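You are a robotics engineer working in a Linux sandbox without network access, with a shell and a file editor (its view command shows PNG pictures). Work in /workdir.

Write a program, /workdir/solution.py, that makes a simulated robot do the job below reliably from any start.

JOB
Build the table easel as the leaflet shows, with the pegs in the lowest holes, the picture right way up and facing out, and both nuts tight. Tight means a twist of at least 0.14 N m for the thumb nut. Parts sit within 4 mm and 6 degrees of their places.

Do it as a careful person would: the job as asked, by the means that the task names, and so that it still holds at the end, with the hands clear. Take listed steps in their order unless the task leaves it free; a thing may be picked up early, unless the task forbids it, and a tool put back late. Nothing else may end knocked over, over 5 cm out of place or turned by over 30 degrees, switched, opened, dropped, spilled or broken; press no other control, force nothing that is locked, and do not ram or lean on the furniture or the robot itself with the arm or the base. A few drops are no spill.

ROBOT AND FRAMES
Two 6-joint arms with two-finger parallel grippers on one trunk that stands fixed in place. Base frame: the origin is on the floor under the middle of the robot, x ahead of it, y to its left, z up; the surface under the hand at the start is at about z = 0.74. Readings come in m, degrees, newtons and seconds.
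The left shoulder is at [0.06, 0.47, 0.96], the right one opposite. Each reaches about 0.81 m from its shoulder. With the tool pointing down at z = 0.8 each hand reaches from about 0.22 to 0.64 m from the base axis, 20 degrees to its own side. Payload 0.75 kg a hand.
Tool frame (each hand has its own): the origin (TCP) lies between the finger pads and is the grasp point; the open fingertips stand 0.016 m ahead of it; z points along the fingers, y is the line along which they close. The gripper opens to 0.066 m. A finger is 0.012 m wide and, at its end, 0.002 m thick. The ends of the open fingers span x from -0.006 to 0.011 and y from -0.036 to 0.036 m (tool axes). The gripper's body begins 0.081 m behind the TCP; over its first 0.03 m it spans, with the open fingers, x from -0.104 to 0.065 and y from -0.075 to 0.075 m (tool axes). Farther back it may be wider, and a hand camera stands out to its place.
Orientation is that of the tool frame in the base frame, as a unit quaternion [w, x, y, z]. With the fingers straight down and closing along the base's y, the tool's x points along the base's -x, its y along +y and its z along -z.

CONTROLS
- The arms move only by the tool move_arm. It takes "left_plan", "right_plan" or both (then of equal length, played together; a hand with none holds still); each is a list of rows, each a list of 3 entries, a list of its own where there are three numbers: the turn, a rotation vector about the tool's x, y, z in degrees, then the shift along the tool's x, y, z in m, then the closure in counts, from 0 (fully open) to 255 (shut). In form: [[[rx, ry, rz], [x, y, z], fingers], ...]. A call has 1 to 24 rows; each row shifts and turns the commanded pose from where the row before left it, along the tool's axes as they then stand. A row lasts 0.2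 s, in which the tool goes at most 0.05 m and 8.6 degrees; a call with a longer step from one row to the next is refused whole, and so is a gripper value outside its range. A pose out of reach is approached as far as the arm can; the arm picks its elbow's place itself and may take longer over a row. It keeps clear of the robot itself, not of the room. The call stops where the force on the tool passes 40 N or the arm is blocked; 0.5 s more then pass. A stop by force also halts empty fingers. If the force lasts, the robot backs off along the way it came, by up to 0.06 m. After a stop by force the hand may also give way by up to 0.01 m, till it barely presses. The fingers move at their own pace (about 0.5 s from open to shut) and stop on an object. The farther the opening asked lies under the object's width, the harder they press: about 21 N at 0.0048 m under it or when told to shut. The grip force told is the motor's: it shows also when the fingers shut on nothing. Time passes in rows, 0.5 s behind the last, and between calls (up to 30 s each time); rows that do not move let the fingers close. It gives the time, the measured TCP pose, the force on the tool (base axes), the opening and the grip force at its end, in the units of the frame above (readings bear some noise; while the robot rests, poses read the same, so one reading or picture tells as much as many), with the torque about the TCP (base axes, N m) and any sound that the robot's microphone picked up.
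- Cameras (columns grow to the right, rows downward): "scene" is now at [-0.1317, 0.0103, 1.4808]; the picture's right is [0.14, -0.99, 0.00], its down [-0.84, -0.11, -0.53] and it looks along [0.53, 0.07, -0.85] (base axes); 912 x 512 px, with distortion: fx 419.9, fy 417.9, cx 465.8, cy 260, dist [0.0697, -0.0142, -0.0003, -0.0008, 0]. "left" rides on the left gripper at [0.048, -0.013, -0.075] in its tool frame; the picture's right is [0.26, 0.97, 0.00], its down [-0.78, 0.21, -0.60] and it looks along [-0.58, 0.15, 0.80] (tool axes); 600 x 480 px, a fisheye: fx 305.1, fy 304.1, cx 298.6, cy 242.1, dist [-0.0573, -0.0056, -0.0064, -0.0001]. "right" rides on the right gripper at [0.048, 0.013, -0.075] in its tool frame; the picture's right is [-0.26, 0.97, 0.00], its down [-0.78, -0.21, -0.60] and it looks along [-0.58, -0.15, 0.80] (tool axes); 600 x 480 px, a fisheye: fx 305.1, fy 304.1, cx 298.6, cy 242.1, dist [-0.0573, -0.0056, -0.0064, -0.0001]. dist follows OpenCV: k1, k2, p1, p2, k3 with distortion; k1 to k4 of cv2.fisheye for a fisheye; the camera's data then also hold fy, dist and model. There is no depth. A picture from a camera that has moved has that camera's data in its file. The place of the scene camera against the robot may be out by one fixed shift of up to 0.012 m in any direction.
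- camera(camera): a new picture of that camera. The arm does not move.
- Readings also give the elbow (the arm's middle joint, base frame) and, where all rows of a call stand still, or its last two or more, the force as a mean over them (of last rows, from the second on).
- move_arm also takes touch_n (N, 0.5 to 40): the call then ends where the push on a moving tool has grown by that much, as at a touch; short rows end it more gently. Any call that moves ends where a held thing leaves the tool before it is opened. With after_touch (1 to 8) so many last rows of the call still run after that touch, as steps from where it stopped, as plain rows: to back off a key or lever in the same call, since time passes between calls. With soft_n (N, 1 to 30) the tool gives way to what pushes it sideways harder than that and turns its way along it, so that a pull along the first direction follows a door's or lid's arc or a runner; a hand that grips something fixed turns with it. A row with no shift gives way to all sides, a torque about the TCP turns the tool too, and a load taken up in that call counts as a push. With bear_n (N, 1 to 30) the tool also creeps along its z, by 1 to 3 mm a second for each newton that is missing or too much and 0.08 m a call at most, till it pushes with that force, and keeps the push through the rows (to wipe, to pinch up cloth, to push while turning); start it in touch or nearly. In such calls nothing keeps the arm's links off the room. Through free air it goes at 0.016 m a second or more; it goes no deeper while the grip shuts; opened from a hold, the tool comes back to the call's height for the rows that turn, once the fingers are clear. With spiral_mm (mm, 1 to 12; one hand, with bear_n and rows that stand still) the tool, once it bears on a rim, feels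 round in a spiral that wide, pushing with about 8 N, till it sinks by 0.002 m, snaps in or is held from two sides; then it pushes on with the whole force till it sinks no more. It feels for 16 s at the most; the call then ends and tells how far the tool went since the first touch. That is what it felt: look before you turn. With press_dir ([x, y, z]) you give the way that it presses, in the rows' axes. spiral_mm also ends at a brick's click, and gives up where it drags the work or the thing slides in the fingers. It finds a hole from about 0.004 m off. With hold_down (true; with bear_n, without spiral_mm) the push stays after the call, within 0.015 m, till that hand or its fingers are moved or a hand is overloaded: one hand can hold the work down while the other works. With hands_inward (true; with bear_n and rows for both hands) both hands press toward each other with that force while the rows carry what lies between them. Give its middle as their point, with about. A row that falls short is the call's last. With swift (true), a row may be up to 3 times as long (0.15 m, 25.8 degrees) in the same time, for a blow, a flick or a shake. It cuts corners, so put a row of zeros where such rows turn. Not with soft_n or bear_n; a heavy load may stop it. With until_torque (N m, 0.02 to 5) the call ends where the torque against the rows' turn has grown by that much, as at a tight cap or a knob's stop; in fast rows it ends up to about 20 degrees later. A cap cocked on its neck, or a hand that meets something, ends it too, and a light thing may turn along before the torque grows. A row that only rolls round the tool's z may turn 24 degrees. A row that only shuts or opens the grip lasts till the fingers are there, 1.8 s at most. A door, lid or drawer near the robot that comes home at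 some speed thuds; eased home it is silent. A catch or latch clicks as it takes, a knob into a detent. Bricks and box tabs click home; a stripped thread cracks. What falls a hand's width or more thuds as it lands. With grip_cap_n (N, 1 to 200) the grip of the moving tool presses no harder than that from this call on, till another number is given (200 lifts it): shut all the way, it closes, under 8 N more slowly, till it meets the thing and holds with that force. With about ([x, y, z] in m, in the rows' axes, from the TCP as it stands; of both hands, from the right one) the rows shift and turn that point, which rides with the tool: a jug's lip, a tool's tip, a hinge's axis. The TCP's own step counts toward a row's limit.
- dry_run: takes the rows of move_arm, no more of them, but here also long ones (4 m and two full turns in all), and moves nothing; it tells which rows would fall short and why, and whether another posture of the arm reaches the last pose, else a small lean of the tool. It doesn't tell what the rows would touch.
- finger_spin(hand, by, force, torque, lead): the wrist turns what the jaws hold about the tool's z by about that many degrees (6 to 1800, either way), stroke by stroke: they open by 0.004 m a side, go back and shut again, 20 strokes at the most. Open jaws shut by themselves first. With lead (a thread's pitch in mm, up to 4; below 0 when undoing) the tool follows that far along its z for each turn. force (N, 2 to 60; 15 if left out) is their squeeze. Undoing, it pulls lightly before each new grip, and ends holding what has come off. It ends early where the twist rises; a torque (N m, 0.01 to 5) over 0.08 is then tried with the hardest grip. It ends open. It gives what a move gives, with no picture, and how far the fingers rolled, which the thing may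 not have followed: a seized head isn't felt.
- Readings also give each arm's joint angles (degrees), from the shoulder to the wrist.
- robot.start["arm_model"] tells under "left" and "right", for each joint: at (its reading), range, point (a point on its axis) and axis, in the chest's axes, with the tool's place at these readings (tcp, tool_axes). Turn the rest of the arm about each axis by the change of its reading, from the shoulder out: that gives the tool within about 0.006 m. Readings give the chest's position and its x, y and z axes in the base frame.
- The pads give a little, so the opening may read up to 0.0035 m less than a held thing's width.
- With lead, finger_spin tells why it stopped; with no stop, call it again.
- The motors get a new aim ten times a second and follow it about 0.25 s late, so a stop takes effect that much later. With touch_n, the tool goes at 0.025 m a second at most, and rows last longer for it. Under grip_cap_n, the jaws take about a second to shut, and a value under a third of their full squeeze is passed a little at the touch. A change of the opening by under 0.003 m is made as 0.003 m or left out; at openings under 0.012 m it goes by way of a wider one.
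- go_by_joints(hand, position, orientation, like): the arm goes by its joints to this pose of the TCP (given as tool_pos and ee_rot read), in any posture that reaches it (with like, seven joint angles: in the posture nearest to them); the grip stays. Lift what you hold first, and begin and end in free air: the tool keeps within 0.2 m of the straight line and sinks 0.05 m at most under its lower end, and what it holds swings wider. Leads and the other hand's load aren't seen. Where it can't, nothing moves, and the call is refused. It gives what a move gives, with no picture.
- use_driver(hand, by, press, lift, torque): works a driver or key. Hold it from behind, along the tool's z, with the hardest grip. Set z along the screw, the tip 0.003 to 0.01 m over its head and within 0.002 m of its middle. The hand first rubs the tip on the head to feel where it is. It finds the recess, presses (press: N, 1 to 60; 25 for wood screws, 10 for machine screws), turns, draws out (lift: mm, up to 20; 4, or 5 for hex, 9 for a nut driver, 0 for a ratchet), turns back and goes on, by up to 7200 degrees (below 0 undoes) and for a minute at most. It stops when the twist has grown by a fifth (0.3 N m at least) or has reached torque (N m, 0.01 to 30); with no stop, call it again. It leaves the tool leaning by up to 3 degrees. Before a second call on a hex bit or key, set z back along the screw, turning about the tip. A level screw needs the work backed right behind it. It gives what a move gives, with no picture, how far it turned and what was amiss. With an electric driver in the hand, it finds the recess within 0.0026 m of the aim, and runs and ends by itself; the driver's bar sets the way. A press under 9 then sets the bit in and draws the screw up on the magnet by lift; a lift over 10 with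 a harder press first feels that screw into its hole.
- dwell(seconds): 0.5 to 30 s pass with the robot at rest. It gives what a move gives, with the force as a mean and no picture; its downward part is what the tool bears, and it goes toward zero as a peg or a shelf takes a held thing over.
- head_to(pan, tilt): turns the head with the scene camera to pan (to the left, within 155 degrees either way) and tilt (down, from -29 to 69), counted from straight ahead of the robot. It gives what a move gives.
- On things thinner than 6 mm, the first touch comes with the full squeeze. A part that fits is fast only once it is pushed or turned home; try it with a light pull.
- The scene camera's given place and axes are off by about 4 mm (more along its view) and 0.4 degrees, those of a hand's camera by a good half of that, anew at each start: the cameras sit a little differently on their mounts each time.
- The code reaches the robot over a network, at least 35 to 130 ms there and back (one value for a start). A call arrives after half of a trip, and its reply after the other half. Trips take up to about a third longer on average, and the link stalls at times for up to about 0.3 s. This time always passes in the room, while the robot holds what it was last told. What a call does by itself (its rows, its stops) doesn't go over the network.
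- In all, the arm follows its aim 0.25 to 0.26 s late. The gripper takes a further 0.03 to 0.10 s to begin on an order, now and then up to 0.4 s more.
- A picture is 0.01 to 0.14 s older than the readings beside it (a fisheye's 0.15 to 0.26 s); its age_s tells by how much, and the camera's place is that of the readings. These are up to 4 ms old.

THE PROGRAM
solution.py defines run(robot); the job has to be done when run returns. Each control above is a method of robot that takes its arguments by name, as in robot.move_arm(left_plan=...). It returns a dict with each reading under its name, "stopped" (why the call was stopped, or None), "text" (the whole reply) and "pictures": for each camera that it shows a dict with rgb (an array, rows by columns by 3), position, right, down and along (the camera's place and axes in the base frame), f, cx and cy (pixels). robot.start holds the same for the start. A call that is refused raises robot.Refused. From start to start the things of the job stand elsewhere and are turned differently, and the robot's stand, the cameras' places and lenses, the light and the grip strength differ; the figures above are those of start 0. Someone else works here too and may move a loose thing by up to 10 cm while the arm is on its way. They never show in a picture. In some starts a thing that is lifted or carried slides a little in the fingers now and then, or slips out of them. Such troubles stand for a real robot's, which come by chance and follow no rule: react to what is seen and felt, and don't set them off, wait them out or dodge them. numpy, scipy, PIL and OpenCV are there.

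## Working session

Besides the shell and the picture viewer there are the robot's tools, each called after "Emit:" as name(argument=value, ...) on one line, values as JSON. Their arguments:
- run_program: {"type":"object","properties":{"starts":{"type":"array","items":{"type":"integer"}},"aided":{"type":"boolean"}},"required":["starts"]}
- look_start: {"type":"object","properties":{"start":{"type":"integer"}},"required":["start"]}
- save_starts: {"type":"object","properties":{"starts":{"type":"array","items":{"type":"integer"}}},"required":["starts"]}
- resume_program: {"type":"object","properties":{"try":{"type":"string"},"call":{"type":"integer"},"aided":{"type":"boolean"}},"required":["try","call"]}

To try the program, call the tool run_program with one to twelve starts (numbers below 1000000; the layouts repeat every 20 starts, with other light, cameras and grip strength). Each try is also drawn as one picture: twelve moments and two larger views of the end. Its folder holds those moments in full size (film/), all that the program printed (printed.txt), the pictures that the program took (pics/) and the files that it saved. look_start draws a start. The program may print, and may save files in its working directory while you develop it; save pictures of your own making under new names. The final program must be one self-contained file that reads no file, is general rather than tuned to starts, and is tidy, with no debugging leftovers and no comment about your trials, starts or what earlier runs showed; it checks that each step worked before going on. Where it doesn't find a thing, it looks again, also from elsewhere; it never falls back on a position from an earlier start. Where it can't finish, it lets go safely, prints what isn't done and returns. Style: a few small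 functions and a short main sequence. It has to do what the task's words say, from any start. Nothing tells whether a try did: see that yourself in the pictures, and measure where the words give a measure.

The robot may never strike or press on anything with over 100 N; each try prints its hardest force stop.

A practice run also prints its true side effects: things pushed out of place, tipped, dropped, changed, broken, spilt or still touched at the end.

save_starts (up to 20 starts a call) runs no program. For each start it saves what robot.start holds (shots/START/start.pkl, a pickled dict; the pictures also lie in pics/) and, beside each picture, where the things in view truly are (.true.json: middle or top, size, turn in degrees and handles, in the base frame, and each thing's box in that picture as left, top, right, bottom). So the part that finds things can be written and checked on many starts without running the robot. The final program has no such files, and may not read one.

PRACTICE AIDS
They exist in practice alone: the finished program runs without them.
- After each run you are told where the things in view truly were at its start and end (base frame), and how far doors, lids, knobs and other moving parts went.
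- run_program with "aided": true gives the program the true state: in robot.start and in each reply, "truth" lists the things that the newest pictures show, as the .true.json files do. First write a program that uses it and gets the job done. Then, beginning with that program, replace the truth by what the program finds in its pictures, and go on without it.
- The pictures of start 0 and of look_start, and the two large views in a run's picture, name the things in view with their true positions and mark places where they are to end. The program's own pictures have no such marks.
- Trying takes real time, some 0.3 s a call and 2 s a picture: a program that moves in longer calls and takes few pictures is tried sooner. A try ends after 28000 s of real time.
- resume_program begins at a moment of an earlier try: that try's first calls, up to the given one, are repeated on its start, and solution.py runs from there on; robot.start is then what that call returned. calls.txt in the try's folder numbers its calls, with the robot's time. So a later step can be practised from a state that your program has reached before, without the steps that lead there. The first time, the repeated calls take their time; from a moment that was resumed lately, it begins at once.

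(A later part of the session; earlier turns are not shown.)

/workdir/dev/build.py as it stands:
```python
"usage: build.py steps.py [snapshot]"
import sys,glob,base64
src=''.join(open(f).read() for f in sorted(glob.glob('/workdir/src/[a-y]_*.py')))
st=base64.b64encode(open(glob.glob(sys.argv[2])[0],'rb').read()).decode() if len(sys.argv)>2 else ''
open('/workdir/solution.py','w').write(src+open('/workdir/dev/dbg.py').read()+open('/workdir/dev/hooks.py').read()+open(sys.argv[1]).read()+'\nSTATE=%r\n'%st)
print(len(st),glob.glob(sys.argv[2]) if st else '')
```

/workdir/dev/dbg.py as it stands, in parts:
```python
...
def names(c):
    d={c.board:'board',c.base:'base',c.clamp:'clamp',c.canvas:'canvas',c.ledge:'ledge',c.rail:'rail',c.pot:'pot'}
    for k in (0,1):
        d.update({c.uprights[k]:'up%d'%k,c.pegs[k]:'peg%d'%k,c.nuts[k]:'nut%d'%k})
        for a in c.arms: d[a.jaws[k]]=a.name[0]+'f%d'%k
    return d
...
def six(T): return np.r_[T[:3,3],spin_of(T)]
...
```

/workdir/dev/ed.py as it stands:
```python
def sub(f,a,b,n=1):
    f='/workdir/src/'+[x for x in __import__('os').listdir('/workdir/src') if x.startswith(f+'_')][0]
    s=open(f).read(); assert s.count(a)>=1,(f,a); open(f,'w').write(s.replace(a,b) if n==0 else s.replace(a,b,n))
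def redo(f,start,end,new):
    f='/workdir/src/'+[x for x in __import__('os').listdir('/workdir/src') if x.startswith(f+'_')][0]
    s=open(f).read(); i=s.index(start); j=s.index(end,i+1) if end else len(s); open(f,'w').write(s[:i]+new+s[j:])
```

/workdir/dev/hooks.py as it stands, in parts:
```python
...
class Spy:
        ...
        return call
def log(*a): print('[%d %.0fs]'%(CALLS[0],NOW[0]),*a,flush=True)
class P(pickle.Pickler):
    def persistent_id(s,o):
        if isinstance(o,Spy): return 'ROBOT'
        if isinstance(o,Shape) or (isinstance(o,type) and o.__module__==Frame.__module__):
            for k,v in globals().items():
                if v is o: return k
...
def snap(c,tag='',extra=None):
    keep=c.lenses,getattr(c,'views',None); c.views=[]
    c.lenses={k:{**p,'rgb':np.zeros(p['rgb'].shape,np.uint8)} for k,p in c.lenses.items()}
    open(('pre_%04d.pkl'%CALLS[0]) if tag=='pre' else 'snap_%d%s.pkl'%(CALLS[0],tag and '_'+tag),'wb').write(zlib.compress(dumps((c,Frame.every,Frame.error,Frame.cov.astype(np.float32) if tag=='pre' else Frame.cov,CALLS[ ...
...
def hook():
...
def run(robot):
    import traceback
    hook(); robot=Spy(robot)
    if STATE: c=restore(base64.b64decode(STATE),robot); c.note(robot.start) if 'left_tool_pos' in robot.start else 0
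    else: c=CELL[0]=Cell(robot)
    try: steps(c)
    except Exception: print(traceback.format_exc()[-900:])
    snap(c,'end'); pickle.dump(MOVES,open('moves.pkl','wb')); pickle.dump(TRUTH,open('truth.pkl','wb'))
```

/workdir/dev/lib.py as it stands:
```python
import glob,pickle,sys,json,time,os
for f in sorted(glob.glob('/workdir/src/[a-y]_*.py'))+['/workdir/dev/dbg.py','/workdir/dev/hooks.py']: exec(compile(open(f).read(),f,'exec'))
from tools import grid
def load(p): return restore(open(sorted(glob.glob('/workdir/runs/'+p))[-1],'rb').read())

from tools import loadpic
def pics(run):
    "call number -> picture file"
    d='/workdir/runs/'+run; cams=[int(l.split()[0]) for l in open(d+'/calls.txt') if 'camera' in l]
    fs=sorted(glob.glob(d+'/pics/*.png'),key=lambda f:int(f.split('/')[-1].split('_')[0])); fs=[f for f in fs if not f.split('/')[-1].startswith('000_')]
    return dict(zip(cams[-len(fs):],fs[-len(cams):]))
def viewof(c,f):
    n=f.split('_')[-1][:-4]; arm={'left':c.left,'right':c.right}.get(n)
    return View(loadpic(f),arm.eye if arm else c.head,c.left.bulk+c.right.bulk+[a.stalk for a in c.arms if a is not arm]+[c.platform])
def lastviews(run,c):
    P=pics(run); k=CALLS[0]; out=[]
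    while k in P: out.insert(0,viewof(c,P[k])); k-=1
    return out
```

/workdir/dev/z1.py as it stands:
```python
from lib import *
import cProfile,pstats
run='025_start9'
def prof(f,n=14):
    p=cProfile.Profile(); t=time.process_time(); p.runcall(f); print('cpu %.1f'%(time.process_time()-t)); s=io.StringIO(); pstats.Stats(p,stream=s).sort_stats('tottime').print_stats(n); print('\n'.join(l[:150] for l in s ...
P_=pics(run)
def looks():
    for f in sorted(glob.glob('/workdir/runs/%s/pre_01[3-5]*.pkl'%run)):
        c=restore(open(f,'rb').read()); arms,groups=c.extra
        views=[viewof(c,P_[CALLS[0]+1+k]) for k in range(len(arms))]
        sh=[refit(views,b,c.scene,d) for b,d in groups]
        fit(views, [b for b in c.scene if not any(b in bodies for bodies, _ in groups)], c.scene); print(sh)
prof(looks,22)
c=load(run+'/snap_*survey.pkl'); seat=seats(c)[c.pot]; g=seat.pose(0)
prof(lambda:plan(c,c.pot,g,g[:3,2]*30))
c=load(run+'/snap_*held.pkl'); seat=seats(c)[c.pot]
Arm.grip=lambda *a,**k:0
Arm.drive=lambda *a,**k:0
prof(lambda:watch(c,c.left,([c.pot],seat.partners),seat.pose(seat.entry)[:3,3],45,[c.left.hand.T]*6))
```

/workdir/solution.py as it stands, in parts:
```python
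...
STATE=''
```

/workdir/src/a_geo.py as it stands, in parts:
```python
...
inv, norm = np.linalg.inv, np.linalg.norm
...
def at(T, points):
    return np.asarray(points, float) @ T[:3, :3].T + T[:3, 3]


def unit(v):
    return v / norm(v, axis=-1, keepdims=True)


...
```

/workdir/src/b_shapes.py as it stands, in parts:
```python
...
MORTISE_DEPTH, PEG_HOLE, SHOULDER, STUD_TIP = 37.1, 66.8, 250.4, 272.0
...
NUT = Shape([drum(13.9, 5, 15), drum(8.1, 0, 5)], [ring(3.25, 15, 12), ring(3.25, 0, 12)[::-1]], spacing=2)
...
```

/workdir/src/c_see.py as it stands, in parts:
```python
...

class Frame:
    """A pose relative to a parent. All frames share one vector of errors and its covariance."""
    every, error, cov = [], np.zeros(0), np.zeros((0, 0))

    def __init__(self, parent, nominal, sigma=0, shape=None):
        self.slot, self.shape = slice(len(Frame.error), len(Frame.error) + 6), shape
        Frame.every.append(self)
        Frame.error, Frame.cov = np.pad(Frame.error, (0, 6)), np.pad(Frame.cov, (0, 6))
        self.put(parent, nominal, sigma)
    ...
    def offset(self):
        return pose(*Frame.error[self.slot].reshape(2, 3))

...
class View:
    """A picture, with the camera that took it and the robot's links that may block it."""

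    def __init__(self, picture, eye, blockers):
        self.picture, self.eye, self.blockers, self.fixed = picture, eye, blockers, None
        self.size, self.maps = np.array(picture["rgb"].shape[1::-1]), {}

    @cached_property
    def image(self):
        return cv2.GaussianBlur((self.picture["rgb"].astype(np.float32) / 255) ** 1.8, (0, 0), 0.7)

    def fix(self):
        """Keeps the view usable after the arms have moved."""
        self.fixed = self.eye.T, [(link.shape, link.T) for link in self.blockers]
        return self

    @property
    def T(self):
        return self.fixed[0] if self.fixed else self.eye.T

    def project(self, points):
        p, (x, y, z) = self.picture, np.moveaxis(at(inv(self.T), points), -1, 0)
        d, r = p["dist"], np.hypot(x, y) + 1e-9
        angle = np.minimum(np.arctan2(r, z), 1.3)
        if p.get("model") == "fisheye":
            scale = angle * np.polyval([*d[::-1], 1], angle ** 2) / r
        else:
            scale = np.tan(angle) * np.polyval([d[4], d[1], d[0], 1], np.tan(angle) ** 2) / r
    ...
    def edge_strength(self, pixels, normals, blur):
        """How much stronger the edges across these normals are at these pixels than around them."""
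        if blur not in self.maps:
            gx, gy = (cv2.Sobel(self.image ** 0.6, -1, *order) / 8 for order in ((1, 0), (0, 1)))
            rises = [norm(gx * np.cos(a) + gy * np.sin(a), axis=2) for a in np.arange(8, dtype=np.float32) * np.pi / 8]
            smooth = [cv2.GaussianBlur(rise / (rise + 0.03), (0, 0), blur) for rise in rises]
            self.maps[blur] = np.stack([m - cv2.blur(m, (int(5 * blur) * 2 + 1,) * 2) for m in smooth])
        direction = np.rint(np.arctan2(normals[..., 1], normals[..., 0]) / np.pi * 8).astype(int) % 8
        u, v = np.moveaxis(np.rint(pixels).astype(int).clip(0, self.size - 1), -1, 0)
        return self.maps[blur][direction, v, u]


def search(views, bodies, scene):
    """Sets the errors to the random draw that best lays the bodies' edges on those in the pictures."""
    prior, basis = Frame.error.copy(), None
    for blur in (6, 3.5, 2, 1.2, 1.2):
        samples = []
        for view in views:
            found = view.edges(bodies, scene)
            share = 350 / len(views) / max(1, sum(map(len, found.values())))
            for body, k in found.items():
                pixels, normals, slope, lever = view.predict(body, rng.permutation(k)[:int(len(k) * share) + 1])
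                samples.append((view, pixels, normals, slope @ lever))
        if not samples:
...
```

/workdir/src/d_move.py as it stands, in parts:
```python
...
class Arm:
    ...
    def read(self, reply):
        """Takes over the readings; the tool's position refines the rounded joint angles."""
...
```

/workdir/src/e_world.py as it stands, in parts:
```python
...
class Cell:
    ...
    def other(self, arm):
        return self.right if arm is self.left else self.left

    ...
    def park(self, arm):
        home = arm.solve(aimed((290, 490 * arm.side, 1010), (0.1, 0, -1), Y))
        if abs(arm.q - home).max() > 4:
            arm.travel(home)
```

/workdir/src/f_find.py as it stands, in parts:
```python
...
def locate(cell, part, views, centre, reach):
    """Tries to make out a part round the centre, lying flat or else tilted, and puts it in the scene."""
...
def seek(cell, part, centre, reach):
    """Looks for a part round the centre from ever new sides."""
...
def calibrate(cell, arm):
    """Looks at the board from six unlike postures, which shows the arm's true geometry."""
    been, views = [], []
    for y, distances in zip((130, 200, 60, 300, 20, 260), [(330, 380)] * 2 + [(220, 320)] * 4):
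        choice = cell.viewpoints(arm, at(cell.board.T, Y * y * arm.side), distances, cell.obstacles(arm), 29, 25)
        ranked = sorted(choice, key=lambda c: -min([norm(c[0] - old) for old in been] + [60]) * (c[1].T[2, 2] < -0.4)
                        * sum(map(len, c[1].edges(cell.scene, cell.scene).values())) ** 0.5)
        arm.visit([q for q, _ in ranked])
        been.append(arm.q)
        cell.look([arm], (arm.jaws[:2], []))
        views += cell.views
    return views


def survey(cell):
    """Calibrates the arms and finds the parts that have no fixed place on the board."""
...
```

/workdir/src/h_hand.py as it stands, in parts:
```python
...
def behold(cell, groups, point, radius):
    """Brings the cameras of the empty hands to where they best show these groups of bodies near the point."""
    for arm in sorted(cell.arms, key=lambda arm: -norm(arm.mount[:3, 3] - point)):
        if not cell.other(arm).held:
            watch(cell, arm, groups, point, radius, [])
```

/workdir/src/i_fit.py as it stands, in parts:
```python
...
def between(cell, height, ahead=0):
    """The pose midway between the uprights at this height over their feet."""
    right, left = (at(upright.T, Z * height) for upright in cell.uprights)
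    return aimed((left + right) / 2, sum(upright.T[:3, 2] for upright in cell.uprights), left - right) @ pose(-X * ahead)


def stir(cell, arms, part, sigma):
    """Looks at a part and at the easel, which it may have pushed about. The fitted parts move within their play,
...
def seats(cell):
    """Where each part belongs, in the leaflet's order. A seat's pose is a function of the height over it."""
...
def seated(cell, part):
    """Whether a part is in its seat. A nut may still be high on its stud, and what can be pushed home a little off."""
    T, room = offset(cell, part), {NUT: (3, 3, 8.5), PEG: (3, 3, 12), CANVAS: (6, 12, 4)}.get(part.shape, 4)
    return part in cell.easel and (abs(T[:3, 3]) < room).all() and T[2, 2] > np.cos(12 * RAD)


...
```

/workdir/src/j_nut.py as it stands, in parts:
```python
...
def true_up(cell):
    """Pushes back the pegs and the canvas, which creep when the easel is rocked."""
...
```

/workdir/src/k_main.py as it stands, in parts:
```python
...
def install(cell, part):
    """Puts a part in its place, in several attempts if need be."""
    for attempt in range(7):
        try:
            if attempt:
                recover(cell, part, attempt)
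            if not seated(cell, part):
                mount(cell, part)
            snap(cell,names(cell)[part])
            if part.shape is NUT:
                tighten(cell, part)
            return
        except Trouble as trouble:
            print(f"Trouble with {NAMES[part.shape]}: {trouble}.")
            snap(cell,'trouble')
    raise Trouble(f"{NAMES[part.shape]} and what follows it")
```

```bash
cd /workdir/dev; cat > /tmp/e.py <<'EOF'
import sys; sys.path.insert(0,'/workdir/dev')
from ed import *
sub('c','self.size, self.maps = np.array(picture["rgb"].shape[1::-1]), {}','self.size = np.array(picture["rgb"].shape[1::-1])')
sub('c','''    def fix(self):''','''    @cached_property
    def ridges(self):
        """For each blur and each of eight directions, how much stronger the edges are than around them."""
        gx, gy = (cv2.Sobel(self.image ** 0.6, -1, *order) / 8 for order in ((1, 0), (0, 1)))
        xx, xy, yy = (np.einsum("ijk,ijk->ij", a, b) for a, b in ((gx, gx), (gx, gy), (gy, gy)))
        angles, maps = np.arange(8, dtype=np.float32) * np.pi / 8, {}
        rises = [np.sqrt(abs(xx * c * c + 2 * xy * c * s + yy * s * s)) for c, s in zip(np.cos(angles), np.sin(angles))]
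        for blur in BLURS:
            smooth = [cv2.GaussianBlur(250 * rise / (rise + 0.03), (0, 0), blur) for rise in rises]
            maps[blur] = np.stack([(m - cv2.blur(m, (int(5 * blur) * 2 + 1,) * 2)).clip(-127, 127).astype(np.int8) for m in smooth])
        return maps

    def fix(self):''')
redo('c','        """How much stronger the edges across these normals','        direction = np.rint','''        """How much the edges across these normals stand out at these pixels."""
''')
sub('c','return self.maps[blur][direction, v, u]','return self.ridges[blur][direction, v, u]')
sub('c','for blur in (6, 3.5, 2, 1.2, 1.2):','for blur in BLURS + BLURS[-1:]:')
sub('c','class Frame:','BLURS = (6, 3.5, 2, 1.2)\n\n\nclass Frame:')
EOF
python /tmp/e.py; sed -n 1,12p ../src/c_see.py; grep -n "edge_strength" ../src/*.py; cat >> z1.py <<'EOF'
import resource; print(resource.getrusage(0).ru_maxrss/1e3)
EOF
export OMP_NUM_THREADS=1; python z1.py | cut -c1-110 | grep -v nix | head -24;  python z1.py | tail -1
```

```text
# ---------------------------------------------------------------- estimation

BLURS = (6, 3.5, 2, 1.2)


class Frame:
    """A pose relative to a parent. All frames share one vector of errors and its covariance."""
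    every, error, cov = [], np.zeros(0), np.zeros((0, 0))

    def __init__(self, parent, nominal, sigma=0, shape=None):
        self.slot, self.shape = slice(len(Frame.error), len(Frame.error) + 6), shape
        Frame.every.append(self)
../src/c_see.py:163:    def edge_strength(self, pixels, normals, blur):
../src/c_see.py:196:        score = sum(view.edge_strength(pixels + np.tensordot(draws - best, motion @ basis, (1, 2)), normals, blur).sum(1)
../src/f_find.py:27:                score += view.edge_strength(pixels, along[..., ::-1] * (1, -1), 2).mean(1)
[np.float64(0.8012762078395624), np.float64(0.7754010695187166)]
[np.float64(0.802504816955684), np.float64(0.7969924812030075)]
[np.float64(0.8015794669299111), np.float64(0.813953488372093)]
[np.float64(0.8196994991652755), np.float64(0.8066666666666666)]
cpu 5.2
    96182    0.570    0.000    0.570    0.000 {Rodrigues}
      368    0.485    0.001    0.485    0.001 {method 'reduceat' of 'numpy.ufunc' objects}
      184    0.388    0.002    0.883    0.005 /workdir/src/c_see.py:65(hidden)
      264    0.313    0.001    0.313    0.001 {GaussianBlur}
96182/18779    0.279    0.000    1.542    0.000 /workdir/src/c_see.py:47(T)
    96182    0.245    0.000    1.031    0.000 /workdir/src/a_geo.py:28(pose)
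    96182    0.156    0.000    1.219    0.000 /workdir/src/c_see.py:43(offset)
       48    0.136    0.003    1.015    0.021 /workdir/src/c_see.py:163(edge_strength)
      256    0.131    0.001    0.131    0.001 {blur}
        8    0.097    0.012    0.657    0.082 /workdir/src/c_see.py:90(ridges)
    24956    0.092    0.000    0.092    0.000 {method 'astype' of 'numpy.ndarray' objects}
       12    0.081    0.007    5.152    0.429 /workdir/src/c_see.py:203(fit)
        8    0.073    0.009    0.073    0.009 {imread}
     4705    0.069    0.000    0.069    0.000 {method 'reduce' of 'numpy.ufunc' objects}
       12    0.059    0.005    2.751    0.229 /workdir/src/c_see.py:170(search)
cpu 1.4
     1988    0.354    0.000    0.354    0.000 {method 'reduceat' of 'numpy.ufunc' objects}
    44732    0.166    0.000    0.166    0.000 {method 'reduce' of 'numpy.ufunc' objects}
    19424    0.109    0.000    0.109    0.000 {Rodrigues}
230.94
```

```bash
cd /workdir/dev; cat > /tmp/e.py <<'EOF'
import sys; sys.path.insert(0,'/workdir/dev')
from ed import *
sub('c','u, v = np.moveaxis(np.rint(pixels).astype(int).clip(0, self.size - 1), -1, 0)','u, v = (np.rint(pixels[..., k].clip(0, self.size[k] - 1)).astype(np.int16) for k in (0, 1))')
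sub('c','''        score = sum(view.edge_strength(pixels + np.tensordot(draws - best, motion @ basis, (1, 2)), normals, blur).sum(1)
                    for view, pixels, normals, motion in samples)
''','''        steps = (draws - best).astype(np.float32)
        score = sum(view.edge_strength(np.float32(pixels) + np.tensordot(steps, np.float32(motion @ basis), (1, 2)), normals, blur).sum(1)
                    for view, pixels, normals, motion in samples)
''')
redo('f','    views = []\n    for arm in cell.arms:\n        views += calibrate','','''    loose = {cell.left: [(cell.pot, (0, 340, 0), 150)] + [(nut, (-50, 340, 0), 130) for nut in cell.nuts],
             cell.right: [(cell.ledge, (-100, -265, 0), 70), (cell.rail, (60, -265, 0), 70)]}
    for arm, parts in loose.items():
        views = calibrate(cell, arm)
        for part, centre, reach in parts:
            views.sort(key=lambda view: -unit(at(inv(view.T) @ cell.board.T, centre))[2])
            if not locate(cell, part, views[:4], centre, reach):
                seek(cell, part, centre, reach)
        cell.park(arm)
''')
EOF
python /tmp/e.py; export OMP_NUM_THREADS=1; python z1.py | tail -1
cat > s4.py <<'EOF'
import resource,os
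def offs(c): return 'pegs %.1f %.1f'%tuple(offset(c,p)[2,3] for p in c.pegs),'canvas',six(offset(c,c.canvas))[:3],'base',six(inv(c.board.T)@c.base.T)[[0,1,5]]
def steps(c):
    global stroke
    log('begin',{k:v for k,v in os.environ.items() if 'THREAD' in k},cv2.getNumThreads())
    stroke0=stroke; n=[0]
    def stroke(cell,arm,*a):
        r=stroke0(cell,arm,*a); n[0]+=1
        if n[0]%4==0: cell.robot.camera(camera=cell.other(arm).name)
        return r
    if not STATE: survey(c); snap(c,'survey')
    for part in list(seats(c))[:LAST]:
        log('=====',names(c)[part],time.ctime(),'cpu %.0f'%time.process_time(),'rss %.0f'%(resource.getrusage(0).ru_maxrss/1e3))
        if not (STATE and part.shape is not NUT and seated(c,part)): install(c,part)
    if LAST>10:
        snap(c,'tight')
        for a in c.arms: c.park(a)
        behold(c,[c.pegs[:1],c.pegs[1:],[c.canvas]],between(c,PEG_HOLE,20)[:3,3],100); stir(c,c.arms,c.canvas,1); log(*offs(c))
        true_up(c); log(*offs(c))
    for a in c.arms: c.park(a)
    log('done',time.ctime())
LAST=11
EOF
python - <<'EOF'
s=open('/workdir/dev/hooks.py').read()
s=s.replace("def log(*a): print('[%d %.0fs]'%(CALLS[0],NOW[0]),*a,flush=True)","""LOGF=[]
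def log(*a):
    if not LOGF: LOGF.append(open('log.txt' if CELL[0] is None or RUN[0] else '/dev/null','a') if RUN[0] else None)
    print('[%d %.0fs]'%(CALLS[0],NOW[0]),*a,flush=True,file=LOGF[0])
    if RUN[0] and a and str(a[0]).startswith(('=====','!!','done','pegs')): print('[%d %.0fs]'%(CALLS[0],NOW[0]),*a[:2],flush=True)
RUN=[False]""").replace("    hook(); robot=Spy(robot)","    RUN[0]=True; hook(); robot=Spy(robot)")
s=s.replace("LOGF.append(open('log.txt' if CELL[0] is None or RUN[0] else '/dev/null','a') if RUN[0] else None)","LOGF.append(open('log.txt','a') if RUN[0] else None)")
open('/workdir/dev/hooks.py','w').write(s)
s=open('/workdir/src/k_main.py').read()
s=s.replace("""            snap(cell,'trouble')""","""            log('TROUBLE',trouble); snap(cell,'trouble')""")
open('/workdir/src/k_main.py','w').write(s)
EOF
python build.py s4.py; (for i in $(seq 1 200); do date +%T; free -m | sed -n 2p; top -bn1 | sed -n 8,14p; sleep 45; done > /tmp/top.log 2>&1 &)
```

```text
196.564
0 
```

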